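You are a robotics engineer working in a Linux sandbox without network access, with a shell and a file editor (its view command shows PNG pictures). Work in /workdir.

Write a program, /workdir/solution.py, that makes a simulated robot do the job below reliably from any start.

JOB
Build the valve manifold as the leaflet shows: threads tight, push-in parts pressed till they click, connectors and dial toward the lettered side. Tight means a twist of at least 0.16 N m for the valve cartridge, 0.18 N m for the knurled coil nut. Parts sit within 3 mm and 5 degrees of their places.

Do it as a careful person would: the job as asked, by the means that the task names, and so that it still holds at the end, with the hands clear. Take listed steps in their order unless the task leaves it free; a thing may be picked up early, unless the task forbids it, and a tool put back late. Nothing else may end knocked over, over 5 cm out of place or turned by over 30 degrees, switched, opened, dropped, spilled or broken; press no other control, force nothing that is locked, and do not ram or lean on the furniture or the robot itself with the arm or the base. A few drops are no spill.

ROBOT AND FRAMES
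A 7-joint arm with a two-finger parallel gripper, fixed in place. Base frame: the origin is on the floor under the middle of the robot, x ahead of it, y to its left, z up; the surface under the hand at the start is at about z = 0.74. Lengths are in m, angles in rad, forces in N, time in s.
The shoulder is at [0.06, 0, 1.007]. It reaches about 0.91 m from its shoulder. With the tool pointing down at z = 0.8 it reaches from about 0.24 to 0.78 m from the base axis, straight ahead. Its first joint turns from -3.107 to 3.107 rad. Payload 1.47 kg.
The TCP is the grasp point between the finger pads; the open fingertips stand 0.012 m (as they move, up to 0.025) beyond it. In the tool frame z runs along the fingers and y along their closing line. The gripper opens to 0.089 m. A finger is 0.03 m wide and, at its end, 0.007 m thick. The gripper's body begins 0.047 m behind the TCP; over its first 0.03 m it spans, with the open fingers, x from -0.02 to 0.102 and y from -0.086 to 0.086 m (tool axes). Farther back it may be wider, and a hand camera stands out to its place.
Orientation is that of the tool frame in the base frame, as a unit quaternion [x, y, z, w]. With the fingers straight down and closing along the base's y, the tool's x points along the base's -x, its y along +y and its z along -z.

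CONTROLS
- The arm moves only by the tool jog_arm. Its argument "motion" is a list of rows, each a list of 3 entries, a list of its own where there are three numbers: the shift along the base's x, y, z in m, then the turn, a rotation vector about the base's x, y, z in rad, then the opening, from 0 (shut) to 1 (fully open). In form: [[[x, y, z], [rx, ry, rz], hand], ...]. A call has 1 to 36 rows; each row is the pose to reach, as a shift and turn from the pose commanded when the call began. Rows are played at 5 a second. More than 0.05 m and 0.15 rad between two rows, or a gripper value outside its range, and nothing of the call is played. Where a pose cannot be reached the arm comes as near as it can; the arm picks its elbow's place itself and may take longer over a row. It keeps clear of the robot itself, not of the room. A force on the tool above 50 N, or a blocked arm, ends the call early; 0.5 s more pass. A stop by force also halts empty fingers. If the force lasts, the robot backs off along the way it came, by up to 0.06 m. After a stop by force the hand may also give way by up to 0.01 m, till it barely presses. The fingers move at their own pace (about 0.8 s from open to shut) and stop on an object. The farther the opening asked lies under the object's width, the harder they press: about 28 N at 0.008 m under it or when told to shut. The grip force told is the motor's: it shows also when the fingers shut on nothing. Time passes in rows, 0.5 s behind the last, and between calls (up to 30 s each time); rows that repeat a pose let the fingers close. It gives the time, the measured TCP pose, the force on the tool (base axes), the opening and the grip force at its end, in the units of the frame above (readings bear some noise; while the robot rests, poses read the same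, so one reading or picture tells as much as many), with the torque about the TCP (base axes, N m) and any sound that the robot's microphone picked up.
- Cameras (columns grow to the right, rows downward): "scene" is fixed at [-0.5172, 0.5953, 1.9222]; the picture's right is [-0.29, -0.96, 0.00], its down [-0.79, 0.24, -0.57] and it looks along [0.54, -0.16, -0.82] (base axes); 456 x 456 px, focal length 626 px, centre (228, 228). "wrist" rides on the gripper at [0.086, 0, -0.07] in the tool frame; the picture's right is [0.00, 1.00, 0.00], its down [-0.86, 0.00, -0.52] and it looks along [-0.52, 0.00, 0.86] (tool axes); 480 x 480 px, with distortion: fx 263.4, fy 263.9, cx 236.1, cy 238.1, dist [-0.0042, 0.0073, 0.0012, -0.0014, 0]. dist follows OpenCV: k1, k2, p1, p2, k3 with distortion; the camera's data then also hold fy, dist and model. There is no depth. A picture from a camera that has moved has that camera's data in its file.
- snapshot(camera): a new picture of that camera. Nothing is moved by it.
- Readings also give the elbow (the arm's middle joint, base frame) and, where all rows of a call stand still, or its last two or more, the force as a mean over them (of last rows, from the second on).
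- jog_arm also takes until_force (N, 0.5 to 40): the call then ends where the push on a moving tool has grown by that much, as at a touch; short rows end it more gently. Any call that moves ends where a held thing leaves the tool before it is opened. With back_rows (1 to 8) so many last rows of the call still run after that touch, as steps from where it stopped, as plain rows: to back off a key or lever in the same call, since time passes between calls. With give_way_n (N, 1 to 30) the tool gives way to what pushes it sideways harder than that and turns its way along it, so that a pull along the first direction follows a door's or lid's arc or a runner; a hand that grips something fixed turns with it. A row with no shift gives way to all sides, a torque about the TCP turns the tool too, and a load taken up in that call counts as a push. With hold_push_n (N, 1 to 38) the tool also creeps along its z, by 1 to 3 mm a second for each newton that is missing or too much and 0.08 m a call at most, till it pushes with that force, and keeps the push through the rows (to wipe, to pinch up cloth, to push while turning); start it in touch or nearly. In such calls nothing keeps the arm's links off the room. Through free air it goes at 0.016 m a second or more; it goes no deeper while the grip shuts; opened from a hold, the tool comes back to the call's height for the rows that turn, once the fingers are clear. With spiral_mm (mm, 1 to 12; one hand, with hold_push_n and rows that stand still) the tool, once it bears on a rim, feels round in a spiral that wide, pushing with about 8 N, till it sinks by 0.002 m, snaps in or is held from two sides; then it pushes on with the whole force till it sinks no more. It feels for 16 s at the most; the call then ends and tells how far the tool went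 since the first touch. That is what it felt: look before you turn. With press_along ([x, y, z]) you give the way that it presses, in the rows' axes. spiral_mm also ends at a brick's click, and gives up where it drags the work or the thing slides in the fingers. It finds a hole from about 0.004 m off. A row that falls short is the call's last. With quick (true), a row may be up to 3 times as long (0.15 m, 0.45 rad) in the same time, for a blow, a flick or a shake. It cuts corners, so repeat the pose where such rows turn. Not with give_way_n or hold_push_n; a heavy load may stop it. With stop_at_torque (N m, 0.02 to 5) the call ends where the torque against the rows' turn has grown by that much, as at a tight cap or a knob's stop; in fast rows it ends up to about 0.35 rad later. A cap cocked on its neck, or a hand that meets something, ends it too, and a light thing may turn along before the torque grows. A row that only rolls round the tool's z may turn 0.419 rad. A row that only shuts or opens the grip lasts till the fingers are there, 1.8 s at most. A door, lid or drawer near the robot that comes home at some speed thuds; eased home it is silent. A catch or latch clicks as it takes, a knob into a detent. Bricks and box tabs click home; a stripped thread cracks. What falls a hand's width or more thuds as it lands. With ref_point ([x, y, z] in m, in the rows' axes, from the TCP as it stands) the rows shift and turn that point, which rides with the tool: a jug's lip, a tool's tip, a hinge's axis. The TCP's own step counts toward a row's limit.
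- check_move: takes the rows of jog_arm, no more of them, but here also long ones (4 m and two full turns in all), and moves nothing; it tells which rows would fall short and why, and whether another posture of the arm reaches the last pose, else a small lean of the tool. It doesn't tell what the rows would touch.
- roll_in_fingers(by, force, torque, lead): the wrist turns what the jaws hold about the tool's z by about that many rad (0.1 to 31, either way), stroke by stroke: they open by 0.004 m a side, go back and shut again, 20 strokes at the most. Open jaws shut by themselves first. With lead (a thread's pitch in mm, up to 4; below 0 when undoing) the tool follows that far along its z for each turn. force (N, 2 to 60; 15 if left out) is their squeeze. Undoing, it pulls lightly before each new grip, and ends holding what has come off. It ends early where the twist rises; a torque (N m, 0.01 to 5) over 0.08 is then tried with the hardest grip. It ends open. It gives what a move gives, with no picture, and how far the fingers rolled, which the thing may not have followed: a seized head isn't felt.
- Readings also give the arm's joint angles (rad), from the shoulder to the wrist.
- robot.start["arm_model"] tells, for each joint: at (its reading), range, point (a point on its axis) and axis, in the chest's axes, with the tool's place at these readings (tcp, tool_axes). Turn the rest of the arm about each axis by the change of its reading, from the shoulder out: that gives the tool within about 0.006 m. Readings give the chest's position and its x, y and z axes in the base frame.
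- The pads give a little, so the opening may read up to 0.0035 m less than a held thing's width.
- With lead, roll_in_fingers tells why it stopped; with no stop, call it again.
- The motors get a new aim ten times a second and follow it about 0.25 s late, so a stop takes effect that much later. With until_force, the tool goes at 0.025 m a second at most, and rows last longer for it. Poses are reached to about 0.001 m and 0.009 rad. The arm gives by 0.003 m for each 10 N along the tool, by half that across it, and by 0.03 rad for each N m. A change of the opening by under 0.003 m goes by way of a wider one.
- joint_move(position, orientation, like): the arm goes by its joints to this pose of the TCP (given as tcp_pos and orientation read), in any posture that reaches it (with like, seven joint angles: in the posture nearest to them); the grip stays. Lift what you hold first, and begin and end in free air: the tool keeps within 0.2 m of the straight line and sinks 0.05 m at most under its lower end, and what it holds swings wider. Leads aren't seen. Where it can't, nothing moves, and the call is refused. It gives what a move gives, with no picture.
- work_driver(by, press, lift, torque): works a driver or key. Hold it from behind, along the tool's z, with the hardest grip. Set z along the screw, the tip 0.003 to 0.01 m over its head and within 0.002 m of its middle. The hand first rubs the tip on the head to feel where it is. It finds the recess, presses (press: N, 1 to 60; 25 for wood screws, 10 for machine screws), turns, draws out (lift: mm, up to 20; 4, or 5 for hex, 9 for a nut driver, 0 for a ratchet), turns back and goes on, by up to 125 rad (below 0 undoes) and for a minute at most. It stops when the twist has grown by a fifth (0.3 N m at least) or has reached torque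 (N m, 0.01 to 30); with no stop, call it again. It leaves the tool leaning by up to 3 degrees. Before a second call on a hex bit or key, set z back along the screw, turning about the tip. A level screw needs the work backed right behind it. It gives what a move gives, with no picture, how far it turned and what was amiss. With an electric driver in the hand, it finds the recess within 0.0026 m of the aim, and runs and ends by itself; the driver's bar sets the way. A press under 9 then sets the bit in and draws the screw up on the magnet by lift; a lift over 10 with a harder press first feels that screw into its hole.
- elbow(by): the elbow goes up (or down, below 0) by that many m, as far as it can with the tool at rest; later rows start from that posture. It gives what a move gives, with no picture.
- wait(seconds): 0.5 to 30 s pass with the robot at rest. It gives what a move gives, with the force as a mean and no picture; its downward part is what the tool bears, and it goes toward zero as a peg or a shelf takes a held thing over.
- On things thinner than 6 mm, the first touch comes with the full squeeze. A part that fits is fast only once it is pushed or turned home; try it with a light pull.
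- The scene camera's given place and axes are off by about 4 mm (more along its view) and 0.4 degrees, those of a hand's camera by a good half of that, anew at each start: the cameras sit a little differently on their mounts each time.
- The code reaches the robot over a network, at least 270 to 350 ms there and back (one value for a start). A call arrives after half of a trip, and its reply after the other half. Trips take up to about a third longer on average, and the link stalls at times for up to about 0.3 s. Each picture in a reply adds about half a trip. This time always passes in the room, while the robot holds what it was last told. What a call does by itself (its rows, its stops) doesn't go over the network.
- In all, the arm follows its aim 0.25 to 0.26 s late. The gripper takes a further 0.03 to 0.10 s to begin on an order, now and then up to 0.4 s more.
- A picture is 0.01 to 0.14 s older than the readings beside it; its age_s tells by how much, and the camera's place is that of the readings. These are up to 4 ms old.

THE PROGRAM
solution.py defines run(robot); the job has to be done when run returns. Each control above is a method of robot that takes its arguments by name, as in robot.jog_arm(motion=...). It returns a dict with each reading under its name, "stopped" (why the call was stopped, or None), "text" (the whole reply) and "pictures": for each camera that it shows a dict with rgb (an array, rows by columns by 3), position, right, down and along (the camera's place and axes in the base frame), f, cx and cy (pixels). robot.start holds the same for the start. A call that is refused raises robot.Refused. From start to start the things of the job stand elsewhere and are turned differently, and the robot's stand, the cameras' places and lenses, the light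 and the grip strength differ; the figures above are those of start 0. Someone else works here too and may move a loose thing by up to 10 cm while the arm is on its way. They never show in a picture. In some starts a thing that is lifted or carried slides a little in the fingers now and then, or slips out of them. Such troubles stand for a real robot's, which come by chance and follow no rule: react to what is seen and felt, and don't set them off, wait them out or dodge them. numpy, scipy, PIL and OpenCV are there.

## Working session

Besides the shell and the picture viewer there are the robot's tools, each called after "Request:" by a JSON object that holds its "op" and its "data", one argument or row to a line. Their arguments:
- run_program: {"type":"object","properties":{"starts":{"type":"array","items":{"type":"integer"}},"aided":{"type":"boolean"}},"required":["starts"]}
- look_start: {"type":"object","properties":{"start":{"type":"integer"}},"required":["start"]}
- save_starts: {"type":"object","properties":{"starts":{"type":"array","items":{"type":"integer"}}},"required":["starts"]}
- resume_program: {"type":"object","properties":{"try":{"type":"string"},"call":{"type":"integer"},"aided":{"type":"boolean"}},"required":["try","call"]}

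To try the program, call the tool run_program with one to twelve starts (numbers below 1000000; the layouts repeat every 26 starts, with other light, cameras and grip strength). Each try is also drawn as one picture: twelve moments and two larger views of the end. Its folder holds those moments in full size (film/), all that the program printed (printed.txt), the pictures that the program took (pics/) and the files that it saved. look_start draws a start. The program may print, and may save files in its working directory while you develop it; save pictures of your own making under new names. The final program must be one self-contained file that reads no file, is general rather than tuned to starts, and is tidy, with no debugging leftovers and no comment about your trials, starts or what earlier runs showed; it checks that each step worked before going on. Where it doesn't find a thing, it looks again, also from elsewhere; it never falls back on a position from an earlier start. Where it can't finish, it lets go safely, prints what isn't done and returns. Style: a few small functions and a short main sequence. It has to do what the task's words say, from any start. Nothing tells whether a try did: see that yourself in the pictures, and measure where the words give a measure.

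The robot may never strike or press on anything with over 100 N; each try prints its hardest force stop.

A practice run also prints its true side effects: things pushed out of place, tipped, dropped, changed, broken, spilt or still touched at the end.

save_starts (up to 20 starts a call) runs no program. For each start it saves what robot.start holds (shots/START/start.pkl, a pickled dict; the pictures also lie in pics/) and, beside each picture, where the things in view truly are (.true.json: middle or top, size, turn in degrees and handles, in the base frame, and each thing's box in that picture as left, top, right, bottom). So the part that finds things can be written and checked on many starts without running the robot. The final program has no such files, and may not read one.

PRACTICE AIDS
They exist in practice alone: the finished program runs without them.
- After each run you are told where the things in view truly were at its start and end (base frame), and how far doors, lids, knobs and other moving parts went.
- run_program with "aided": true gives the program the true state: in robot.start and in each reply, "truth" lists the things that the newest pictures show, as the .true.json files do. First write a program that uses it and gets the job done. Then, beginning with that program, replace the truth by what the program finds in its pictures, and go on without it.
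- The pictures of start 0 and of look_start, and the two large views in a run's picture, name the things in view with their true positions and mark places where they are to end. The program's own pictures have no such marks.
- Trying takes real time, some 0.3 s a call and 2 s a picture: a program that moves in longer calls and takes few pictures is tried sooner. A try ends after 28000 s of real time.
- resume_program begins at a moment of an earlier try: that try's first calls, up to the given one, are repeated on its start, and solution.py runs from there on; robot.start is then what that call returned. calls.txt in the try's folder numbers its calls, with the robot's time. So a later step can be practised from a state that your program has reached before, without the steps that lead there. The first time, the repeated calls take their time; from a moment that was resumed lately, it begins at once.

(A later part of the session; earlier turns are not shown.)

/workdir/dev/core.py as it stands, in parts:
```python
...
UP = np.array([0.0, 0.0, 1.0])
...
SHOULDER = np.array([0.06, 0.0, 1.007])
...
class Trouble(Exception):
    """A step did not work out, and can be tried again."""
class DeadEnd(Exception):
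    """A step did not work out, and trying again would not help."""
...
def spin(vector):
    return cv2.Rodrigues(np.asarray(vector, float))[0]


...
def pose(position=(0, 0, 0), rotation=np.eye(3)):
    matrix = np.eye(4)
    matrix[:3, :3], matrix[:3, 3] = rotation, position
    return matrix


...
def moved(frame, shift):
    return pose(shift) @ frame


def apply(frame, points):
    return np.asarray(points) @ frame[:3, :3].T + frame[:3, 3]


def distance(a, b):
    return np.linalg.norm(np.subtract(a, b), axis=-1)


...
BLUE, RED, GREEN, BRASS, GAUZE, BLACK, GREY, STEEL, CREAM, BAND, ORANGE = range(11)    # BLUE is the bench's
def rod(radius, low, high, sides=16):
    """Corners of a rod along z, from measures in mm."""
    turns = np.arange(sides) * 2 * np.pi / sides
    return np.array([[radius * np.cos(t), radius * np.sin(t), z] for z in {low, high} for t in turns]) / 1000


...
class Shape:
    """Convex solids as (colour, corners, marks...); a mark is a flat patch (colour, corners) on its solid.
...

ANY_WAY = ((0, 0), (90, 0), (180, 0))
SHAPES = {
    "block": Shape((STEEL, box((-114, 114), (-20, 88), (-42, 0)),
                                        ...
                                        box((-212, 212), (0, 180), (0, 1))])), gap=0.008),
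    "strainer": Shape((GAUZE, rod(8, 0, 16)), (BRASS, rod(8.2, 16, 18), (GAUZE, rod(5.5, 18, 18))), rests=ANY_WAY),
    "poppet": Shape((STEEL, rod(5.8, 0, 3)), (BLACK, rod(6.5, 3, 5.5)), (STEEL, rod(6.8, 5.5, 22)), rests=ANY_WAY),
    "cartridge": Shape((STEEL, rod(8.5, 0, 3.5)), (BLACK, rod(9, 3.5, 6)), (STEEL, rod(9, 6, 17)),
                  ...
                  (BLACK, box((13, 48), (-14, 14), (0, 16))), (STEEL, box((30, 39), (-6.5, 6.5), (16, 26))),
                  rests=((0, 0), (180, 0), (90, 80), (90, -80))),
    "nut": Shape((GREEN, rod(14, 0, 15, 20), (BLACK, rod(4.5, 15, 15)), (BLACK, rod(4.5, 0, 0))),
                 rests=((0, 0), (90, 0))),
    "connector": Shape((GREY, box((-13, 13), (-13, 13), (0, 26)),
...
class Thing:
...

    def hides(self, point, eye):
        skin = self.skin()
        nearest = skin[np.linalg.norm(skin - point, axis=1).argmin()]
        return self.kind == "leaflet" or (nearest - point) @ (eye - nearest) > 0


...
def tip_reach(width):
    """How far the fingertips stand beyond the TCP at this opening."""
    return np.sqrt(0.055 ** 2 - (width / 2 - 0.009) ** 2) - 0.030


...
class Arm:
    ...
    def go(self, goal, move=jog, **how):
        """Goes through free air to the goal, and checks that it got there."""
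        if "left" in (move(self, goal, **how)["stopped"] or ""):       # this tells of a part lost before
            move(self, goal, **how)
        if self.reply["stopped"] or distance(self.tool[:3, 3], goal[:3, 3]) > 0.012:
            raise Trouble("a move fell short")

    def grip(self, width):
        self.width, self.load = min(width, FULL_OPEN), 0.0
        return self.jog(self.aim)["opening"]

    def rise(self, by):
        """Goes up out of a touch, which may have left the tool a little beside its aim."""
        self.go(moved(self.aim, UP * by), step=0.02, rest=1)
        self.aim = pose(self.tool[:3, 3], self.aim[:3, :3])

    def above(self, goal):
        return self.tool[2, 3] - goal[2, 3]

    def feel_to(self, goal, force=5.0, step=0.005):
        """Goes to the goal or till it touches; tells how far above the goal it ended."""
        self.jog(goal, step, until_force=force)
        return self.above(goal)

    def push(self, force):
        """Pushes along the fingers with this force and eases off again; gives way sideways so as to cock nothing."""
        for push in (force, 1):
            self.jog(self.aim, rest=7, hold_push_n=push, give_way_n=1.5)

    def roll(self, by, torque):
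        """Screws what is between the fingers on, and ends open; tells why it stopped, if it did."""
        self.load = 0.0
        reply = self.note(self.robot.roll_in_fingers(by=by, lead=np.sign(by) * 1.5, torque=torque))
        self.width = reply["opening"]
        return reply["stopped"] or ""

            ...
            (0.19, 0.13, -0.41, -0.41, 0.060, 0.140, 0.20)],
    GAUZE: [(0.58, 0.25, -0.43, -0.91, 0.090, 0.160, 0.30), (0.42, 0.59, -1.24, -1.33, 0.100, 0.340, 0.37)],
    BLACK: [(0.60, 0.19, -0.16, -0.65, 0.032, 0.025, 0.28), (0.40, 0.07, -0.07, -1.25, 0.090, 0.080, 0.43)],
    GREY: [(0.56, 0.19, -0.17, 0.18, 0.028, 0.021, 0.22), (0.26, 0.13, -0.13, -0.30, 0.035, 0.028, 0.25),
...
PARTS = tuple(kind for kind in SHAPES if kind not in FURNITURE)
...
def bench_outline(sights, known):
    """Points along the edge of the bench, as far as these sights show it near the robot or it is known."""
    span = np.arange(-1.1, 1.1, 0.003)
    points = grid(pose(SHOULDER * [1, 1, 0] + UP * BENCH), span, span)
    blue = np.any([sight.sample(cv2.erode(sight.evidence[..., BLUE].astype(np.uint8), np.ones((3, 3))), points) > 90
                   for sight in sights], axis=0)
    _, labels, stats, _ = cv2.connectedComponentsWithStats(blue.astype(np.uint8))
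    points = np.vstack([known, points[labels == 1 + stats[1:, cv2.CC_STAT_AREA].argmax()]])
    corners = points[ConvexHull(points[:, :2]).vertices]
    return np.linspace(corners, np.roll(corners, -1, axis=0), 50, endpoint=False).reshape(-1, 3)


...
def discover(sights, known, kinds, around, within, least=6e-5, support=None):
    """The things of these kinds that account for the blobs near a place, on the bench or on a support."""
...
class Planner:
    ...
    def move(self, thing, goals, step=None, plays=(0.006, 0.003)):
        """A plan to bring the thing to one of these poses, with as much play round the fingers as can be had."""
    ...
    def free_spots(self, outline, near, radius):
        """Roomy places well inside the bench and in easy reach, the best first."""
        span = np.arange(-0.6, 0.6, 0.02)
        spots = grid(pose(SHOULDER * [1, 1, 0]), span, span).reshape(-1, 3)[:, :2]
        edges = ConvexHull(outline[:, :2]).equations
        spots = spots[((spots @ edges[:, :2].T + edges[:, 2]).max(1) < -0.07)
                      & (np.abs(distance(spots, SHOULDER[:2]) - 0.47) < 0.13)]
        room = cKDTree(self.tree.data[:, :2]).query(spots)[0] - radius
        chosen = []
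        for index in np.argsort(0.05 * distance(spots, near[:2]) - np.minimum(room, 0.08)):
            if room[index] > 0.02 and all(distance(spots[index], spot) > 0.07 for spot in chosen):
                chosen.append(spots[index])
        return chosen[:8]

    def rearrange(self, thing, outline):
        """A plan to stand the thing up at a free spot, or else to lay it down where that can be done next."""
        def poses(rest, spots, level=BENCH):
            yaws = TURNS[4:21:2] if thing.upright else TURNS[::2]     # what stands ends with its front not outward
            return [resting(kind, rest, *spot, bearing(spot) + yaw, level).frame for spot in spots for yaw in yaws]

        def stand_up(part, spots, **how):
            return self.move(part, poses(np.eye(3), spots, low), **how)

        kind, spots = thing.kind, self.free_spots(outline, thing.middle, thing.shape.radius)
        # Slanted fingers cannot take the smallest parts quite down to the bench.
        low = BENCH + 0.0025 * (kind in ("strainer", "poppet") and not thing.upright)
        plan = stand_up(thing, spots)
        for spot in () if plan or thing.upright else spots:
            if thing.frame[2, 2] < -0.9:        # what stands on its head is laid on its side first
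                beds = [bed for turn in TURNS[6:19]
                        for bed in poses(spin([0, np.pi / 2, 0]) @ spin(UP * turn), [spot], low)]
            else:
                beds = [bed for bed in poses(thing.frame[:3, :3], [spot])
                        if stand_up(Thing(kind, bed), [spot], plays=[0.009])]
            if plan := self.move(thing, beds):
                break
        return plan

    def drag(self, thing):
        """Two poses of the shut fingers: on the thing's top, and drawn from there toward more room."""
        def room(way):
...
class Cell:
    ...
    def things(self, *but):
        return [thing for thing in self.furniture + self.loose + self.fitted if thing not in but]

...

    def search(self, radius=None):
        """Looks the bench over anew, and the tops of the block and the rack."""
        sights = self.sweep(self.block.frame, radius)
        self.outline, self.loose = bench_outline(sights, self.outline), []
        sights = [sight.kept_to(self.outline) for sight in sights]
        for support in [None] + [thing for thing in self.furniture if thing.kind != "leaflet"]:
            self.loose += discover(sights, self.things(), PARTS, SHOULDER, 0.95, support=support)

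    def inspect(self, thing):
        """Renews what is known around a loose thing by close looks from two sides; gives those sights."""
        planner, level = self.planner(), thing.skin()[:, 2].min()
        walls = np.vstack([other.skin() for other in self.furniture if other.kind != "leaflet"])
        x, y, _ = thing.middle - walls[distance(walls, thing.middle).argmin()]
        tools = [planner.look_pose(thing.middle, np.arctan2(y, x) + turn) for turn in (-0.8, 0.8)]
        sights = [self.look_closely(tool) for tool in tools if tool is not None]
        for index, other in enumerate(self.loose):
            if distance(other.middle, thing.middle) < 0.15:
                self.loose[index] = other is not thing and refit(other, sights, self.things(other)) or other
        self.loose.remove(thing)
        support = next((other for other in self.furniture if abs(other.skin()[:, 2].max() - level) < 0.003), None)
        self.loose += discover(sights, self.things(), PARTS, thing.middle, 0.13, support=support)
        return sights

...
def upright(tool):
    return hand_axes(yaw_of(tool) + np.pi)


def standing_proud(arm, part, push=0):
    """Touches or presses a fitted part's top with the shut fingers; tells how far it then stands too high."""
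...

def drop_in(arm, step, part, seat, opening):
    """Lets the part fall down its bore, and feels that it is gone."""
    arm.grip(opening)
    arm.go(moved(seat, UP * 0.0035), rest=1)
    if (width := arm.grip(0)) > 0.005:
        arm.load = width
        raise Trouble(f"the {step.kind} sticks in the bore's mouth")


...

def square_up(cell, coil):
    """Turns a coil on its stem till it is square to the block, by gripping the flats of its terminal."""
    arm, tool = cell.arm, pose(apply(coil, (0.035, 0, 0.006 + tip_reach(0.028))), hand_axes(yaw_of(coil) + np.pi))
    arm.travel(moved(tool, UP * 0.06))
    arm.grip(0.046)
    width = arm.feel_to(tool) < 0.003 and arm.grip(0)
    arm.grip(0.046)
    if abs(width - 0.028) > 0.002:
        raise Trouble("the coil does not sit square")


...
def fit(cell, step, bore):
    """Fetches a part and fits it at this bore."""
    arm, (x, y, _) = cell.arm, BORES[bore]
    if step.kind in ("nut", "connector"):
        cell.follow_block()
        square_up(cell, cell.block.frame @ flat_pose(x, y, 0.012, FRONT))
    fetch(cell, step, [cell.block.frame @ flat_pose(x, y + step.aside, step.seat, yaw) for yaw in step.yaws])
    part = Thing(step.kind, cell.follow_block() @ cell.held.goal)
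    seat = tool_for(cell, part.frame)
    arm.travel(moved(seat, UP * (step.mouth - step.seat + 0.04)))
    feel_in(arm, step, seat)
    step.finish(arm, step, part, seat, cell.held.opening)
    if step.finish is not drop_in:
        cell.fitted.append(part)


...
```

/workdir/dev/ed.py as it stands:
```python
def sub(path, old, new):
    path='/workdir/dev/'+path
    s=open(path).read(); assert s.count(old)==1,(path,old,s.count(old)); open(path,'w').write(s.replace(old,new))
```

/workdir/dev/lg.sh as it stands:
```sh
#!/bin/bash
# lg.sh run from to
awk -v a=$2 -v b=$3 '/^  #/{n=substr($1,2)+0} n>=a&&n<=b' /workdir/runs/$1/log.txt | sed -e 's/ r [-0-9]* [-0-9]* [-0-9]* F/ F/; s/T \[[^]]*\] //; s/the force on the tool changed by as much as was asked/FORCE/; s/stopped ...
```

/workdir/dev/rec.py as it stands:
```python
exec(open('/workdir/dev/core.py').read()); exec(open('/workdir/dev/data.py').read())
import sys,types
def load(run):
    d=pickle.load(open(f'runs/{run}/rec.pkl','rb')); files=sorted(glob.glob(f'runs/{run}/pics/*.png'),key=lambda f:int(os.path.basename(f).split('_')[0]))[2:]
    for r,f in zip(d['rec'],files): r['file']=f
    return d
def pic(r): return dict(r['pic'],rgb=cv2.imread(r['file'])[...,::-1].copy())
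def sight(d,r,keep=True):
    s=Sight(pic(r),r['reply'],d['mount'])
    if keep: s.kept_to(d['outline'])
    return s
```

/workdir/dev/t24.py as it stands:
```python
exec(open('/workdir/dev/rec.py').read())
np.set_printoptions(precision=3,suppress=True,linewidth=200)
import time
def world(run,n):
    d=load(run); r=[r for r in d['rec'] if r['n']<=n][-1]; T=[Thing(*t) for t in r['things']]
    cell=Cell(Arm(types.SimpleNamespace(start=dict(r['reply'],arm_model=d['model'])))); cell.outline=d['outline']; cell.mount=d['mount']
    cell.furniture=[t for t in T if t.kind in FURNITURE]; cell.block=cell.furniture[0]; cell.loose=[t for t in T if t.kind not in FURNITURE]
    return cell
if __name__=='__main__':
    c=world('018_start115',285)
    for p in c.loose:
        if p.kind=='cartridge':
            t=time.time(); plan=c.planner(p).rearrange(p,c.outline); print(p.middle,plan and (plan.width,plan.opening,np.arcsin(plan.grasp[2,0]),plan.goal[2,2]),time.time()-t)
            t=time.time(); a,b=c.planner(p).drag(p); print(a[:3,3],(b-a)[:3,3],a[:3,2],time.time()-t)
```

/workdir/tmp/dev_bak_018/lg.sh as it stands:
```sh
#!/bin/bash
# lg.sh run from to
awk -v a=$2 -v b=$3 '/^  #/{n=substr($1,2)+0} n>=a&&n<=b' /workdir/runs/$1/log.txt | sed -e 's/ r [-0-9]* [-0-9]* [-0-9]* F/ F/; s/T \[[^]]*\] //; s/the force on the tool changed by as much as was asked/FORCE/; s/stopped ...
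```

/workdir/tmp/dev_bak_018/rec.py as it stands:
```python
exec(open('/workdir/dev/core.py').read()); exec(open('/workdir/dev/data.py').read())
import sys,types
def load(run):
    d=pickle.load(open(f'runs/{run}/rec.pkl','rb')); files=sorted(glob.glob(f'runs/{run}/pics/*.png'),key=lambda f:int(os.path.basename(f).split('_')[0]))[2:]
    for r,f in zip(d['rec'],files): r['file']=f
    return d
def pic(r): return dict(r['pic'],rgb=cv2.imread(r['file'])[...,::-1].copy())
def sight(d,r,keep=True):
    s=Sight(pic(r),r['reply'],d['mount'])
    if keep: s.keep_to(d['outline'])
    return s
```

View /workdir/tmp/a.png

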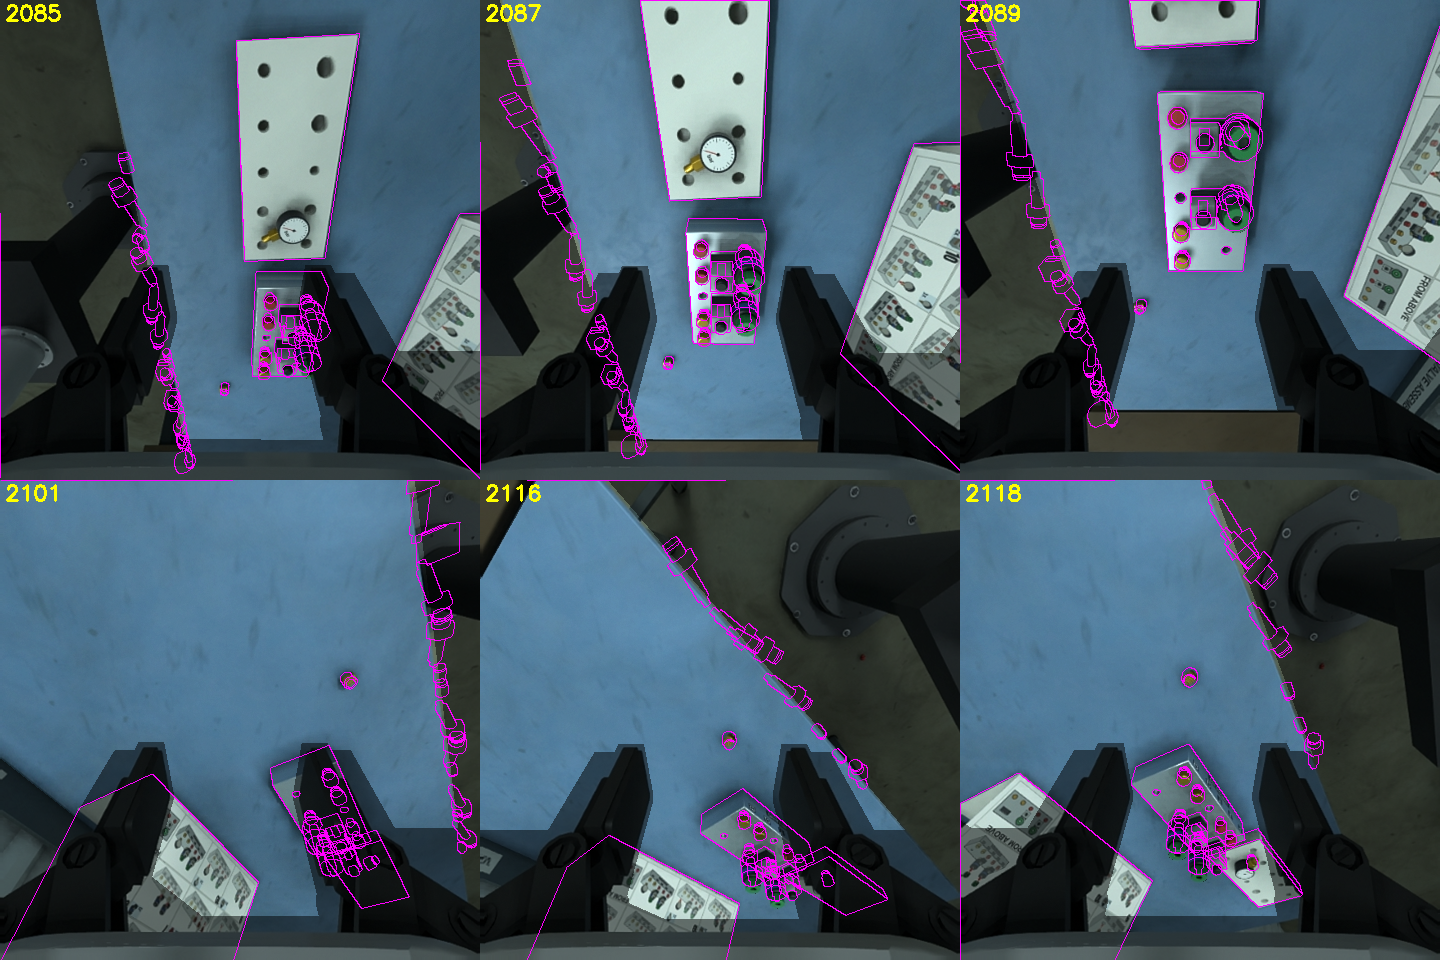

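```bash
cd /workdir; dev/lg.sh 027_start147 1460 1474 230; echo; dev/lg.sh 027_start148 1512 1526 230; echo;  dev/lg.sh 027_start149 1408 1421 230; dev/lg.sh 027_start147 305 319 230
```

```text
  #1460 3456.9 travel [0.5996, 0.2599, 0.9312] e -0.4 -0.1 1.2 F [0.3, -0.5, -0.2] w 0.0527 0.0  
  #1461 3459.3 bend<go<swing<travel [0.5966, 0.2378, 0.9458] e 0.2 0.4 0.4 F [-0.6, -0.4, 0.4] w 0.0527 0.0  
  #1462 3461.8 bend<go<swing<travel [0.6058, 0.2273, 0.9589] e 0.4 -0.3 0.2 F [0.9, -0.1, 0.9] w 0.0527 0.0  
  #1463 3463.6 travel [0.6059, 0.2273, 0.8378] e 0.5 -0.3 -0.1 F [-0.3, -0.4, -0.2] w 0.0527 0.0  
  #1464 picture look<look_closely<pick<make_ready
  #1465 3467.7 feel_to<pick<make_ready [0.6056, 0.2278, 0.7783] e 0.7 -0.2 0.4 F [0.2, -0.5, 1.2] w 0.0527 0.1  
  #1466 3469.6 grip<close_on<pick [0.6048, 0.2277, 0.7782] e -0.1 -0.3 0.3 F [0.39, -0.12, 0.2] w 0.0373 27.4  
  #1467 3471.2 feel_to<pick<make_ready [0.6045, 0.2283, 0.7927] e -0.4 0.3 -0.2 F [-0.2, 0.1, -1.2] w 0.0371 25.8  
PUT coil(0.1400 0.4800 0.760 yaw 21 tilt 0)
  #1468 3472.5 travel [0.6086, 0.23, 0.837] e 3.7 2.0 -121.7 F [1.3, 0.7, 3.1] w 0.0 22.7 row 3: the held thing left the tool 
  #1469 3474.8 note<go<through [0.6056, 0.2288, 0.8299] e 0.0 0.0 0.0 F [0.2, -0.17, 0.01] w 0.0 22.3  
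TROUBLE the part slipped in the fingers
  #1470 3476.3 travel [0.6054, 0.229, 0.9592] e -0.2 0.2 0.5 F [0.0, 0.6, 0.0] w 0.0 22.6  
  #1471 3478.2 bend<go<swing<travel [0.3731, 0.493, 0.9735] e 0.1 -0.5 -0.1 F [0.0, 0.3, -0.3] w 0.0 22.5  
  #1472 3480.8 bend<go<swing<travel [0.0427, 0.5894, 1.0221] e 1.8 -0.5 0.1 F [1.1, -0.3, 0.9] w 0.0 22.3  
  #1473 picture look<look_over<sweep<search
  #1474 3483.8 travel [0.1438, 0.5934, 1.0219] e 0.2 -0.6 -0.1 F [0.2, 0.1, 1.0] w 0.0 22.7  

  #1512 3381.2 travel [0.4011, -0.3807, 0.9323] e 1.1 -0.7 2.3 F [0.4, 0.5, -0.4] w 0.0531 0.1  
  #1513 3383.3 bend<go<swing<travel [0.3902, -0.3534, 0.9451] e -0.0 -0.5 -0.4 F [0.0, -0.8, -0.3] w 0.0531 0.1  
  #1514 3385.6 bend<go<swing<travel [0.4036, -0.3487, 0.9586] e 0.2 0.3 -0.1 F [0.0, -0.5, -1.1] w 0.0531 0.0  
  #1515 3387.4 travel [0.4064, -0.3467, 0.837] e 3.0 2.3 -0.9 F [-0.2, 0.0, 0.0] w 0.0531 0.2  
  #1516 picture look<look_closely<pick<make_ready
  #1517 3391.7 feel_to<pick<make_ready [0.4043, -0.3486, 0.7786] e 0.3 -0.1 0.7 F [-0.1, 0.0, -0.1] w 0.0531 0.1  
  #1518 3393.6 grip<close_on<pick [0.4042, -0.3483, 0.7786] e 0.2 0.2 0.7 F [0.11, -0.16, 0.01] w 0.0378 28.0  
  #1519 3395.2 feel_to<pick<make_ready [0.4042, -0.3484, 0.7921] e 0.2 0.1 -0.8 F [0.6, 0.3, -1.1] w 0.037 26.5  
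PUT coil(0.3400 -0.3400 0.760 yaw 39 tilt 0)
  #1520 3396.6 travel [0.4073, -0.3515, 0.8426] e 3.3 -3.0 -116.1 F [2.4, -1.0, 5.6] w 0.0 21.4 row 3: the held thing left the tool 
  #1521 3398.9 note<go<through [0.4039, -0.3495, 0.8362] e 0.0 0.0 0.0 F [-0.01, 0.17, 0.03] w 0.0 21.3  
TROUBLE the part slipped in the fingers
  #1522 3400.6 travel [0.4016, -0.347, 0.9588] e -2.3 2.5 0.1 F [-1.0, 0.3, -0.1] w 0.0 21.4  
  #1523 3403.2 bend<go<swing<travel [0.5839, 0.0461, 0.9779] e -0.2 -0.0 -0.1 F [-0.9, -0.7, 0.0] w 0.0 21.4  
  #1524 3405.8 bend<go<swing<travel [0.381, 0.4867, 1.0215] e -0.9 0.2 -0.5 F [0.3, -0.8, -0.7] w 0.0 21.3  
  #1525 picture look<look_over<sweep<search
  #1526 3408.1 travel [0.4561, 0.439, 1.0222] e -0.9 -1.1 0.2 F [0.1, 0.0, 0.5] w 0.0 21.7  

  #1408 3032.9 travel [0.4647, -0.058, 0.928] e -4.0 -3.2 -2.0 F [0.0, 0.5, -0.2] w 0.0532 0.1  
  #1409 3034.6 bend<go<swing<travel [0.4846, -0.0611, 0.9414] e -0.4 0.0 -0.5 F [0.0, -0.3, -0.8] w 0.0532 0.0  
  #1410 3036.2 bend<go<swing<travel [0.4959, -0.0649, 0.9523] e 0.4 0.3 -0.3 F [0.0, -0.8, -0.2] w 0.0532 0.0  
  #1411 3037.9 travel [0.4937, -0.0656, 0.8412] e -1.8 -0.4 0.9 F [0.6, 0.6, 0.3] w 0.0532 0.1  
  #1412 picture look<look_closely<pick<make_ready
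  #1413 3042.0 feel_to<pick<make_ready [0.4963, -0.0643, 0.7807] e 0.8 0.9 0.4 F [0.4, 0.5, 0.2] w 0.0532 0.1  
  #1414 3043.9 grip<close_on<pick [0.496, -0.0646, 0.7804] e 0.5 0.6 0.1 F [0.0, -0.12, -0.08] w 0.0373 27.2  
  #1415 3045.6 feel_to<pick<make_ready [0.4959, -0.0639, 0.7958] e 0.4 1.3 0.5 F [0.4, -0.1, -0.2] w 0.0364 26.2  
PUT coil(0.5200 -0.3600 0.760 yaw 22 tilt 0)
  #1416 3047.2 travel [0.4966, -0.0652, 0.8892] e 1.1 -0.0 -63.4 F [0.7, 0.1, 1.1] w 0.0002 20.4 row 4: the held thing left the tool 
  #1417 3049.6 note<go<through [0.494, -0.065, 0.885] e 0.0 0.0 0.0 F [0.11, 0.07, 0.07] w 0.0002 20.7  
TROUBLE the part slipped in the fingers
  #1418 3050.8 travel [0.495, -0.0637, 0.951] e 1.0 1.3 -1.2 F [0.7, 0.6, -0.7] w 0.0002 19.8  
  #1419 3052.6 bend<go<swing<travel [0.5321, 0.2118, 0.9757] e -0.6 1.1 0.1 F [0.6, 0.6, -0.5] w 0.0002 20.8  
  #1420 3054.2 bend<go<swing<travel [0.3952, 0.4892, 1.0223] e -0.7 1.0 0.3 F [0.2, -0.4, 0.6] w 0.0002 21.0  
  #1421 picture look<look_over<sweep<search
  #305  806.8 bend<go<swing<travel [0.4129, 0.0823, 0.9298] e -0.3 -0.1 -0.2 F [-0.4, 0.4, -0.4] w 0.0 22.0  
  #306  808.2 travel [0.4122, 0.0821, 0.8613] e -1.0 -0.3 -0.2 F [-0.5, 0.4, 0.3] w 0.0 21.4  
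  #307 picture look<look_closely<inspect<find
INSPECT cartridge(0.4132 0.0824 0.751 yaw 35 tilt 99) 2 ->
  #308  811.0 travel [0.4132, 0.0819, 0.9293] e -0.0 -0.5 -0.7 F [-1.0, 0.0, 0.0] w 0.0 21.6  
  #309  813.6 bend<go<swing<travel [0.3294, 0.3084, 0.9327] e -0.2 0.3 -0.7 F [-0.1, -0.9, 0.1] w 0.0 22.3  
  #310  816.4 bend<go<swing<travel [0.1028, 0.455, 0.9293] e -0.4 0.1 -0.7 F [-0.4, 0.4, 0.3] w 0.0 22.3  
  #311  817.8 travel [0.103, 0.4554, 0.8616] e -0.2 0.5 0.1 F [-1.0, -0.2, 0.1] w 0.0 22.0  
  #312 picture look<look_closely<inspect<find
  #313  819.6 travel [0.1023, 0.4554, 0.93] e -0.9 0.5 0.0 F [1.1, 0.5, 0.5] w 0.0 21.8  
  #314  825.4 bend<go<swing<travel [0.1035, 0.4549, 0.9293] e 0.3 -0.0 -0.7 F [-0.9, -0.2, -0.2] w 0.0 21.9  
  #315  826.8 travel [0.1025, 0.4547, 0.861] e -0.7 -0.2 -0.5 F [0.5, 0.3, 0.6] w 0.0 21.9  
  #316 picture look<look_closely<inspect<find
INSPECT cartridge(0.1032 0.4549 0.751 yaw 177 tilt 99) 2 -> cartridge(0.1039 0.4552 0.751 yaw 176 tilt 99) true [0.104, 0.455, 0.751] yaw -3.0 tilt 99 err -0.1 0.2
PICK cartridge(0.1039 0.4552 0.751 yaw 176 tilt 99) width 0.03 play 0.006 lean 1.05 to cartridge(0.5200 0.0800 0.778 yaw -80 tilt 0)
  #317  833.9 grip<pick<make_ready [0.1026, 0.4548, 0.8612] e -0.6 -0.1 -0.3 F [-0.31, -0.21, -0.01] w 0.0455 0.0  
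  #318  835.1 travel [0.1029, 0.4546, 0.9291] e -0.3 -0.3 -0.9 F [-0.3, -0.1, -0.3] w 0.0455 0.0  
TROUBLE a place is out of reach
  #319  840.0 bend<go<swing<travel [0.0412, 0.5904, 1.0218] e -0.2 -0.4 -0.2 F [0.5, 0.0, -0.1] w 0.0455 0.0  
```

```bash
cd /workdir; dev/lg.sh 027_start150 1686 1712 330; echo; dev/lg.sh 027_start150 1784 1796 330; echo; grep -A14 "picture fit" runs/026_start14[01]/log.txt | grep -B5 -A7 "roll<screw_home" | tail -16 | sed -e 's/.*log.txt-//; s/ r [-0-9]* [-0-9]* [-0-9]* F/ F/; s/T \[[^]]*\] //' | cut -c1-330
```

```text
  #1686 3774.1 travel [0.5788, -0.2589, 0.9315] e -1.2 0.3 1.5 F [-0.2, -0.7, 0.3] w 0.0273 28.1  
  #1687 3776.6 bend<go<swing<travel [0.5365, 0.0798, 0.9324] e 0.2 -1.2 0.4 F [0.4, 0.4, 0.0] w 0.0273 28.2  
  #1688 picture look<look_over<look_at_block<follow_block
BLOCK moved -0.0 -0.3 0.06 block(0.5840 0.0811 0.761 yaw -90 tilt 0) 
  #1689 3779.3 travel [0.6108, 0.1586, 0.9322] e -0.7 -0.5 2.2 F [-0.2, 0.3, -0.8] w 0.0273 28.1  
  #1690 3781.3 travel [0.6116, 0.1583, 0.9107] e 0.1 -0.8 0.6 F [-0.3, -0.3, -0.7] w 0.0273 28.3  
  #1691 picture fit
  #1692 3784.2 feel_to<feel_in<fit [0.6114, 0.1591, 0.8735] e -0.1 0.0 -0.6 F [-0.5, 0.7, -0.7] w 0.0273 28.2  
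  #1693 3785.7 feel_to<feel_in<fit [0.6116, 0.1588, 0.8687] e -0.1 -0.3 6.1 F [0.6, -0.4, -0.2] w 0.0273 27.9 row 3: FORCE 
  #1694 3804.6 roll<screw_home<fit [0.6122, 0.1589, 0.8686] e 0.0 0.0 0.0 F [0.1, 0.1, 0.22] w 0.0425 0.0  {'fingers rolled': 6.004, 'strokes': 3}
  #1695 3805.6 grip<screw_home<fit [0.6122, 0.1588, 0.8686] e 0.0 -0.1 0.0 F [0.14, 0.11, -0.04] w 0.0425 0.2  
  #1696 3806.6 go<screw_home<fit [0.6123, 0.1589, 0.8666] e 0.5 -0.3 0.3 F [-0.2, 0.4, 0.5] w 0.0425 0.0  
  #1697 3866.6 roll<screw_home<fit [0.6123, 0.1576, 0.8679] e 0.0 0.0 0.0 F [-0.13, 0.0, -0.08] w 0.0414 0.0  {'fingers rolled': 16.057, 'strokes': 6}
  #1698 3867.6 grip<screw_home<fit [0.6123, 0.1576, 0.8679] e 0.0 0.0 0.0 F [0.1, -0.02, -0.17] w 0.0414 0.0  
  #1699 3868.6 go<screw_home<fit [0.6118, 0.159, 0.8657] e -0.0 -0.2 -0.6 F [-0.1, -0.3, 0.3] w 0.0414 0.0  
  #1700 3927.7 roll<screw_home<fit [0.6118, 0.1587, 0.8661] e 0.0 0.0 0.0 F [0.18, 0.06, -0.12] w 0.0414 0.1  {'fingers rolled': 15.359, 'strokes': 6}
  #1701 3928.7 grip<screw_home<fit [0.6118, 0.1586, 0.8661] e 0.0 -0.1 0.0 F [-0.16, 0.1, -0.09] w 0.0414 0.2  
  #1702 3929.7 go<screw_home<fit [0.6123, 0.16, 0.8662] e 0.5 0.8 -0.1 F [-0.3, 0.2, 0.7] w 0.0414 0.1  
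  #1703 3989.4 roll<screw_home<fit [0.6131, 0.1581, 0.8673] e 0.0 0.0 0.0 F [-0.07, 0.17, -0.13] w 0.0414 0.1  {'fingers rolled': 15.708, 'strokes': 6}
  #1704 3990.4 grip<screw_home<fit [0.6131, 0.1581, 0.8673] e 0.0 0.0 0.0 F [0.52, 0.38, -0.21] w 0.0414 0.0  
  #1705 3991.4 go<screw_home<fit [0.6121, 0.1591, 0.8661] e 0.3 -0.1 -0.2 F [0.0, 0.6, 0.5] w 0.0414 0.0  
  #1706 4051.4 roll<screw_home<fit [0.6127, 0.158, 0.8667] e 0.0 0.0 0.0 F [-0.02, 0.29, -0.02] w 0.0414 0.0  {'fingers rolled': 16.057, 'strokes': 6}
  #1707 4052.5 grip<screw_home<fit [0.6127, 0.158, 0.8667] e 0.0 0.0 0.0 F [0.17, 0.07, 0.11] w 0.0414 0.0  
  #1708 4053.5 go<screw_home<fit [0.6122, 0.1591, 0.8656] e 0.4 -0.1 -0.7 F [0.3, 0.3, 0.2] w 0.0414 0.0  
  #1709 4113.5 roll<screw_home<fit [0.6125, 0.1571, 0.8675] e 0.0 0.0 0.0 F [-0.17, 0.04, 0.12] w 0.0414 0.1  {'fingers rolled': 15.708, 'strokes': 6}
  #1710 4114.5 grip<screw_home<fit [0.6125, 0.1572, 0.8675] e 0.0 0.1 0.0 F [-0.09, -0.07, -0.11] w 0.0414 0.1  
  #1711 4115.5 go<screw_home<fit [0.6115, 0.1596, 0.8667] e -0.3 0.4 0.4 F [0.5, 0.5, -0.4] w 0.0414 0.1  
  #1712 4175.2 roll<screw_home<fit [0.6127, 0.1588, 0.8673] e 0.0 0.0 0.0 F [0.04, -0.2, 0.02] w 0.0414 0.2  {'fingers rolled': 15.708, 'strokes': 6}
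TROUBLE the nut does not get tight
FIT nut 6

  #1784 4330.3 bend<go<swing<travel [0.5368, 0.0805, 0.9312] e 0.7 -0.4 -0.8 F [-0.5, 0.1, 0.3] w 0.0279 28.4  
  #1785 picture look<look_over<look_at_block<follow_block
BLOCK moved -0.1 0.2 0.10 block(0.5843 0.0811 0.761 yaw -90 tilt 0) 
  #1786 4333.2 travel [0.6113, 0.0828, 0.9303] e 0.1 -0.1 0.3 F [0.3, -0.1, 0.3] w 0.0279 27.7  
  #1787 4334.4 travel [0.6113, 0.0826, 0.9105] e 0.1 -0.3 0.3 F [-0.5, 0.8, 0.1] w 0.0279 28.1  
  #1788 picture fit
  #1789 4337.4 feel_to<feel_in<fit [0.6106, 0.0827, 0.8743] e -0.6 -0.2 0.1 F [0.8, -0.2, 0.3] w 0.0279 28.2  
  #1790 4339.0 feel_to<feel_in<fit [0.6112, 0.0823, 0.8688] e -0.6 -0.7 6.1 F [0.4, -0.1, 1.4] w 0.0279 28.0 row 3: FORCE 
  #1791 4358.1 roll<screw_home<fit [0.613, 0.0821, 0.8682] e 0.0 0.0 0.0 F [0.04, 0.11, 0.2] w 0.0412 0.1  {'fingers rolled': 6.004, 'strokes': 3}
  #1792 4359.1 grip<screw_home<fit [0.613, 0.082, 0.8682] e 0.0 -0.1 0.0 F [-0.21, -0.13, -0.03] w 0.0412 0.1  
  #1793 4360.1 go<screw_home<fit [0.6131, 0.0829, 0.8658] e 0.8 -0.2 -0.5 F [0.5, -0.2, -0.4] w 0.0412 0.1  
  #1794 4419.5 roll<screw_home<fit [0.6124, 0.0829, 0.8667] e 0.0 0.0 0.0 F [-0.18, -0.16, 0.32] w 0.0412 0.0  {'fingers rolled': 16.232, 'strokes': 6}
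  #1795 4420.5 grip<screw_home<fit [0.6124, 0.0829, 0.8666] e 0.0 0.0 -0.1 F [-0.1, 0.22, -0.05] w 0.0412 0.1  
  #1796 4421.5 go<screw_home<fit [0.6123, 0.0829, 0.8666] e 0.0 -0.2 0.3 F [0.8, -0.1, -0.2] w 0.0412 0.1  

  #647 1464.0 jog<feel_to<feel_in<fit [0.4111, 0.3847, 0.8749] e -0.6 -0.0 0.6 F [0.7, 0.4, 0.0] w 0.0279 27.8  
  #648 1465.4 jog<feel_to<feel_in<fit [0.4115, 0.3852, 0.8702] e -0.9 0.5 7.4 F [-0.5, 0.1, 0.1] w 0.0279 28.1 stopped in row 3: the force on the tool changed by as much as was asked 
  #649 1493.2 roll<screw_home<fit [0.4109, 0.3844, 0.8689] e 0.0 0.0 0.0 F [0.22, 0.08, -0.04] w 0.0413 0.0  {'fingers rolled': 6.004, 'strokes': 4}
  #650 1494.2 jog<grip<screw_home<fit [0.4109, 0.3844, 0.8689] e 0.0 0.0 0.0 F [-0.04, 0.05, -0.22] w 0.0413 0.0  
  #651 1495.2 jog<go<screw_home<fit [0.4124, 0.3854, 0.8658] e 0.8 0.8 -0.5 F [-0.2, 0.0, 0.5] w 0.0413 0.0  
  #652 1558.0 roll<screw_home<fit [0.4111, 0.3848, 0.8623] e 0.0 0.0 0.0 F [-0.02, -0.04, -0.04] w 0.0413 0.0  {'fingers rolled': 18.675, 'strokes': 7}
  #653 1559.0 jog<grip<screw_home<fit [0.4111, 0.3848, 0.8623] e 0.0 0.0 0.0 F [0.27, -0.08, -0.35] w 0.0413 0.0  
  #654 1560.0 jog<go<screw_home<fit [0.4114, 0.3859, 0.8667] e -0.2 1.3 0.4 F [-0.4, 0.0, -0.1] w 0.0413 0.1  
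  #655 1604.8 roll<screw_home<fit [0.4109, 0.3846, 0.8654] e 0.0 0.0 0.0 F [0.08, -0.21, 0.11] w 0.0413 0.1 the twist at the wrist rose to the torque asked for {'fingers rolled': 7.662, 'strokes': 5}
  #656 1606.3 jog<go<rise<standing_proud [0.4107, 0.3846, 0.8942] e -0.2 0.0 0.4 F [0.4, 0.4, 0.5] w 0.0413 0.0  
  #657 1608.0 jog<grip<standing_proud<screw_home [0.4106, 0.3846, 0.8941] e -0.1 0.0 -0.1 F [-0.08, 0.07, -0.05] w 0.0 14.9  
  #658 1609.2 jog<go<standing_proud<screw_home [0.4119, 0.3844, 0.8893] e 0.3 -0.2 0.5 F [-0.4, 1.0, -1.4] w 0.0 15.2  
  #659 1611.5 jog<feel_to<standing_proud<screw_home [0.4117, 0.3848, 0.8734] e 0.1 0.2 4.6 F [-0.7, 0.2, 1.0] w 0.0 14.9 stopped in row 7: the force on the tool changed by as much as was asked 
  #660 1613.0 jog<go<rise<standing_proud [0.4109, 0.3838, 0.9031] e -0.8 -1.0 -0.3 F [0.0, -0.2, 0.1] w 0.0 14.8  
--
runs/026_start141/log.txt:  #719 picture fit
```

```bash
cd /workdir; cat dev/ed.py; cat dev/t28.py; grep -l "compare(" dev/t*.py; cp -r dev tmp/dev_bak_027; cat dev/t17.py | head -40
```

```text
def sub(path, old, new):
    path='/workdir/dev/'+path
    s=open(path).read(); assert s.count(old)==1,(path,old,s.count(old)); open(path,'w').write(s.replace(old,new))
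__name__='x'; exec(open('/workdir/dev/t24.py').read())
c=world('026_start143',420)
base=[t for t in c.loose if distance(t.middle,[.5,-.22,.75])>.03]
rng=np.random.default_rng(0)
for kind in sys.argv[1:]:
 for ri,rest in list(enumerate(SHAPES[kind].rests))[1:]:
  for xy in ((.5018,-.2216),(.4,.5))*(3 if kind=="coil" else 1):
    c.loose=[t for t in base if distance(t.middle[:2],xy)>.1]; c.furniture=[t for t in c.furniture if t.kind!='rack']
    p=resting(kind,rest,*xy,rng.uniform(0,6.3)); out=[]; t=time.time()
    for i in range(5):
        plan=c.planner().rearrange(p,c.outline)
        out.append(plan and 'w %.1f lean %.2f -> %.0f'%(1000*plan.width,np.arcsin(plan.grasp[2,0]),plan.goal[2,2]))
        if not plan: break
        p=Thing(kind,plan.goal); p=resting(kind,p.frame[:3,:3],*p.middle[:2],0)
        if p.upright: break
    print(kind,ri,xy,out,round(time.time()-t,1),flush=True)
dev/t12.py
dev/t8.py
exec(open('/workdir/dev/rec.py').read())
sets=pickle.load(open('tmp/sets.pkl','rb')); rng=np.random.default_rng(0)
def show(b,q):
    if q is None: return 'None'.center(17)
    rel=np.linalg.inv(b)@q; return '%5.1f %5.1f %5.1f'%(*(rel[:2,3]*1000),np.degrees(yaw_of(rel)))
for k,(f,d,block,mount) in enumerate(sets):
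    V=[View(r['pictures']['wrist']) for t,r,_ in d['views'] if t in('cal','survey')]
    b,m,e=calibrate(V,block); out=[]; usual=edge_offsets(V[1],b,.0025)[0]
    o,W,F=pickle.load(open(f'tmp/world{k}.pkl','rb')); others=[Thing(*t) for t in W[1:]+F]
    t,r,a=d['views'][1]; S=Sight(r['pictures']['wrist'],a,m); S.keep_to(o)
    for off in ((.004,-.003,.02),(.02,0,0)):
        out.append(show(b,follow_edges(V[1],b@flat_pose(off[0],off[1],0,off[2]),usual)))
    for off in ((0,0,0),(.02,0,0),(.07,.07,.3),(0,-.1,-.3),(-.1,0,.5)):
        t=refit(Thing('block',b@flat_pose(off[0],off[1],0,off[2])),[S],others,.032); out.append(show(b,t and t.frame))
    print(f[-16:-9],*out,sep=' |')
```

```bash
cd /workdir; python - <<'E'
exec(open('/workdir/dev/ed.py').read())
sub('d_sight.py','''    GAUZE: [(0.58, 0.25, -0.43, -0.91, 0.090, 0.160, 0.30), (0.42, 0.59, -1.24, -1.33, 0.100, 0.340, 0.37)],
''','''    GAUZE: [(0.40, 0.25, -0.43, -0.91, 0.090, 0.160, 0.30), (0.30, 0.59, -1.24, -1.33, 0.100, 0.340, 0.37),
            (0.30, 0.36, -0.75, -0.27, 0.070, 0.230, 0.35)],
''')
sub('d_sight.py','''    points = np.vstack([known, points[labels == 1 + stats[1:, cv2.CC_STAT_AREA].argmax()]])
''','''    bench = (labels == 1 + stats[1:, cv2.CC_STAT_AREA].argmax()).astype(np.uint8)
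    points = np.vstack([known, points[cv2.erode(bench, np.ones((9, 9))) > 0]])      # its sides are blue as well
''')
sub('f_plan.py',"max(1) < -0.07)","max(1) < -0.06)")
sub('a_i_shapes.py','''    "strainer": Shape((GAUZE, rod(8, 0, 16)), (BRASS, rod(8.2, 16, 18), (GAUZE, rod(5.5, 18, 18))), rests=ANY_WAY),
''','''    "strainer": Shape((GAUZE, rod(8, 0, 16)), (BRASS, rod(8.2, 16, 18), (GAUZE, rod(5.5, 18, 18))), rests=ENDS_ALIKE),
''')
sub('a_i_shapes.py',"ANY_WAY = ((0, 0), (90, 0), (180, 0))\n","ENDS_ALIKE, ANY_WAY = ((0, 0), (90, 0)), ((0, 0), (90, 0), (180, 0))\n")
sub('a_i_shapes.py',"                 rests=((0, 0), (90, 0))),","                 rests=ENDS_ALIKE),")
sub('a_i_shapes.py',"rests=((0, 0), (180, 0), (90, 80), (90, -80))","rests=((0, 0), (180, 0), (151, 0), (90, 80), (90, -80))")
sub('a_i_shapes.py','''    def hides(self''','''    def turned_over(self):
        return Thing(self.kind, self.frame @ pose(self.shape.middle * [0, 0, 2], spin([np.pi, 0, 0])))

    def hides(self''')
sub('f_plan.py','''            if plan := self.move(thing, beds):
                break
        return plan
''','''            if plan := self.move(thing, beds):
                break
        if not plan and thing.frame[2, 2] < -0.8:
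            plan = self.move(thing, poses(spin([0, np.pi, 0]), spots))
        return plan
''')
sub('g_cell.py','''        self.outline, self.loose = bench_outline(sights, self.outline), []
''','''        self.outline, self.loose, former = bench_outline(sights, self.outline), [], self.loose
''')
sub('g_cell.py','''            self.loose += discover(sights, self.things(), PARTS, SHOULDER, 0.95, support=support)
''','''            self.add(discover(sights, self.things(), PARTS, SHOULDER, 0.95, support=support), former)
''')
sub('g_cell.py','''        self.loose += discover(sights, self.things(), PARTS, thing.middle, 0.13, support=support)
''','''        self.add(discover(sights, self.things(), PARTS, thing.middle, 0.13, support=support), [thing])
''')
sub('g_cell.py','''    def search(self, radius=None):
''','''    def add(self, found, former):
        """Notes loose things. A nut's ends look alike, so it is taken to lie the same way round as formerly."""
        for thing in found:
            reverse = any(thing.kind == old.kind == "nut" and distance(thing.middle, old.middle) < 0.025
                          and thing.frame[:3, 2] @ old.frame[:3, 2] < 0 for old in former)
            self.loose.append(thing.turned_over() if reverse else thing)

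    def search(self, radius=None):
''')
s=open('dev/h_job.py').read()
a=s.index('def drop_in('); b=s.index('def square_up(')
s=s[:a]+'''def drop_in(cell, step, part, seat):
    """Lets the part fall down its bore, and feels that it is gone."""
    arm = cell.arm
    arm.grip(cell.held.opening)
    arm.go(moved(seat, UP * 0.0035), rest=1)
    if (width := arm.grip(0)) > 0.005:
        arm.load = width
        raise Trouble(f"the {step.kind} sticks in the bore's mouth")


def press_home(cell, step, part, seat):
    """Pushes the part in till it clicks: in the grip if that holds firmly enough, or else on its top."""
    arm = cell.arm
    arm.load = 0.0
    if step.push and not arm.clicked:
        arm.push(step.push)
    arm.grip(cell.held.opening)
    arm.rise(0.02)
    heights = [standing_proud(arm, part, push) for push in (22, 30, 38) if not arm.clicked]
    if not arm.clicked and heights[-1] > 0.001:
        raise DeadEnd(f"the {step.kind} does not click home")


def tighten(arm, step, part):
    """Starts the thread and screws the part down by its hexagon or knurl; tells whether it is tight and down."""
    arm.roll(6, 0.08)
    for _ in range(6):
        arm.grip(0.042)
        arm.go(pose(apply(part.frame, UP * (step.wrench + tip_reach(0.027))), upright(arm.aim)), step=0.01)
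        why = arm.roll(25, step.torque)
        slip = re.search(r"about ([\\d.]+) N m", why)
        if ("rose to the torque" in why or slip and float(slip[1]) >= 0.22) and standing_proud(arm, part) < 0.0015:
            return True
    return False


def screw_home(cell, step, part, seat):
    """Screws the part tight; if its thread does not take, lifts it off again."""
    arm = cell.arm
    if arm.above(seat) > 0.002:
        if tighten(arm, step, part):
            return
        arm.grip(0.042)
        arm.go(pose(seat[:3, 3], upright(arm.aim)), step=0.01)
        width = arm.grip(0)
        if arm.feel_to(moved(arm.aim, UP * 0.025), force=12) and arm.above(seat) < 0.02:
            arm.grip(0.042)
            raise DeadEnd(f"the {step.kind} does not get tight")
        arm.load = width
    if step.kind == "nut":      # it takes from one end only
        cell.held = cell.held._replace(thing=cell.held.thing.turned_over())
    raise Trouble(f"the thread of the {step.kind} does not take")


def slide_on(cell, step, part, seat):
    cell.arm.grip(cell.held.opening)


'''+s[b:]
s=s.replace("step.finish(arm, step, part, seat, cell.held.opening)","step.finish(cell, step, part, seat)")
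s=s.replace('''        if arm.feel_to(moved(arm.aim, UP * 0.025), force=12) and arm.above(seat) < 0.02:''','''        if width < 0.005 or arm.feel_to(moved(arm.aim, UP * 0.025), force=12) < -0.005:''')
open('dev/h_job.py','w').write(s)
E
dev/mk.sh; cp dev/core.py solution.py; sed -i 's/for ri,rest in list(enumerate(SHAPES\[kind\].rests))\[1:\]:/for ri,rest in list(enumerate(SHAPES[kind].rests+[spin([0,np.pi,0])]*(kind=="nut")))[1:]:/' dev/t28.py; python dev/t28.py nut strainer coil
```

```text
nut 1 (0.5018, -0.2216) ['w 28.0 lean -0.44 -> 1'] 0.2
nut 1 (0.4, 0.5) ['w 28.0 lean 0.00 -> 0', 'w 28.0 lean -0.44 -> 1'] 1.9
nut 2 (0.5018, -0.2216) ['w 28.0 lean 0.00 -> -1', 'w 28.0 lean 0.00 -> -1', 'w 28.0 lean 0.00 -> -1', 'w 28.0 lean 0.00 -> -1', 'w 28.0 lean 0.00 -> -1'] 50.0
nut 2 (0.4, 0.5) ['w 28.0 lean 0.00 -> -1', 'w 28.0 lean 0.00 -> -1', 'w 28.0 lean 0.00 -> -1', 'w 28.0 lean 0.00 -> -1', 'w 28.0 lean 0.00 -> -1'] 30.5
strainer 1 (0.5018, -0.2216) ['w 16.4 lean 0.00 -> 0', 'w 16.4 lean 1.05 -> 1'] 4.1
strainer 1 (0.4, 0.5) ['w 16.4 lean 1.05 -> 1'] 0.4
coil 1 (0.5018, -0.2216) ['w 38.0 lean 0.97 -> 0', 'w 38.0 lean 0.00 -> 0', 'w 38.0 lean -0.44 -> 1'] 3.1
coil 1 (0.4, 0.5) ['w 38.0 lean 0.00 -> -1', 'w 38.0 lean 0.00 -> -1', 'w 38.0 lean 0.00 -> -1', 'w 38.0 lean -0.44 -> 0', 'w 38.0 lean -0.44 -> 1'] 18.5
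coil 1 (0.5018, -0.2216) ['w 38.0 lean -0.44 -> 0', 'w 38.0 lean -0.44 -> 1'] 1.0
coil 1 (0.4, 0.5) ['w 38.0 lean -0.44 -> 0', 'w 38.0 lean 0.00 -> 0', 'w 38.0 lean -0.44 -> 1'] 2.6
coil 1 (0.5018, -0.2216) ['w 38.0 lean -0.44 -> 0', 'w 38.0 lean -0.44 -> 1'] 1.0
coil 1 (0.4, 0.5) ['w 38.0 lean -0.44 -> 0', 'w 38.0 lean 0.00 -> 0', 'w 38.0 lean -0.44 -> 1'] 2.7
coil 2 (0.5018, -0.2216) ['w 38.0 lean 0.00 -> -1', 'w 38.0 lean 0.97 -> 0', 'w 38.0 lean 0.00 -> 0', 'w 38.0 lean -0.44 -> 1'] 5.7
coil 2 (0.4, 0.5) ['w 38.0 lean 0.00 -> -1', 'w 38.0 lean 0.97 -> 0', 'w 38.0 lean 0.00 -> 0', 'w 38.0 lean -0.44 -> 1'] 6.1
coil 2 (0.5018, -0.2216) ['w 38.0 lean 0.00 -> -1', 'w 38.0 lean 0.00 -> -1', 'w 38.0 lean 0.00 -> -1', 'w 38.0 lean 0.00 -> -1', 'w 38.0 lean 0.00 -> -1'] 36.2
coil 2 (0.4, 0.5) ['w 38.0 lean 0.00 -> -1', 'w 38.0 lean 0.97 -> 0', 'w 38.0 lean 0.00 -> 0', 'w 38.0 lean -0.44 -> 1'] 5.5
coil 2 (0.5018, -0.2216) ['w 38.0 lean 0.00 -> -1', 'w 38.0 lean 0.00 -> -1', 'w 38.0 lean 0.00 -> -1', 'w 38.0 lean 0.00 -> -1', 'w 38.0 lean 0.00 -> -1'] 34.9
coil 2 (0.4, 0.5) ['w 38.0 lean 0.00 -> -1', 'w 38.0 lean -0.44 -> 0', 'w 38.0 lean -0.44 -> 1'] 3.9
coil 3 (0.5018, -0.2216) ['w 38.0 lean 0.80 -> 1'] 0.2
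coil 3 (0.4, 0.5) ['w 38.0 lean 0.80 -> 1'] 0.1
coil 3 (0.5018, -0.2216) ['w 38.0 lean -0.60 -> 1'] 0.4
coil 3 (0.4, 0.5) ['w 40.0 lean 0.00 -> 0', 'w 38.0 lean 0.80 -> 1'] 2.3
coil 3 (0.5018, -0.2216) ['w 38.0 lean 0.80 -> 1'] 0.2
coil 3 (0.4, 0.5) ['w 38.0 lean 0.97 -> 1'] 0.2
coil 4 (0.5018, -0.2216) ['w 38.0 lean 0.80 -> 1'] 0.2
coil 4 (0.4, 0.5) ['w 38.0 lean 0.80 -> 1'] 0.1
coil 4 (0.5018, -0.2216) ['w 38.0 lean -0.60 -> 1'] 0.4
coil 4 (0.4, 0.5) ['w 40.0 lean 0.00 -> 0', 'w 38.0 lean 0.80 -> 1'] 2.1
coil 4 (0.5018, -0.2216) ['w 38.0 lean 0.80 -> 1'] 0.2
coil 4 (0.4, 0.5) ['w 38.0 lean 0.97 -> 1'] 0.2
```

```bash
cd /workdir; OMP_NUM_THREADS=1 python dev/t31.py 027 026
```

```text
026_start141 [439, 445] stopper [0.038, 0.697, 0.749] y50.0 t90 -> stopper y119 t90 e3.4
026_start143 [416, 420] stopper [0.5, -0.22, 0.749] y51.0 t90 -> stopper y51 t180 e2.4
027_start147 [1610, 1614] nut [0.412, 0.119, 0.747] y3.0 t180 -> nut y-157 t0 e0.4
027_start147 [1632, 1636] nut [0.64, -0.04, 0.747] y-54.0 t180 -> nut y33 t0 e0.9
027_start148 [1852, 1856] nut [0.484, -0.31, 0.747] y82.0 t180 -> nut y-41 t0 e0.3
027_start148 [1962, 1966] nut [0.485, -0.309, 0.747] y83.0 t180 -> nut y77 t0 e0.7
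027_start149 [94, 100] strainer [0.72, 0.175, 0.749] y147.0 t180 -> strainer y-11 t0 e0.7
027_start149 [134, 140] strainer [0.723, 0.19, 0.749] y-38.0 t180 -> strainer y53 t0 e0.2
027_start149 [1069, 1073] stopper [0.551, -0.284, 0.75] y86.0 t62 -> stopper y170 t90 e0.4
027_start150 [1594, 1600] nut [0.766, -0.267, 0.747] y-126.0 t180 -> nut y34 t0 e0.7
027_start150 [1619, 1623] nut [0.58, -0.26, 0.747] y-127.0 t180 -> nut y45 t0 e0.6
027_start150 [1770, 1774] nut [0.435, -0.329, 0.747] y-25.0 t180 -> nut y56 t0 e0.7
426 looks 12 bad 519s
```

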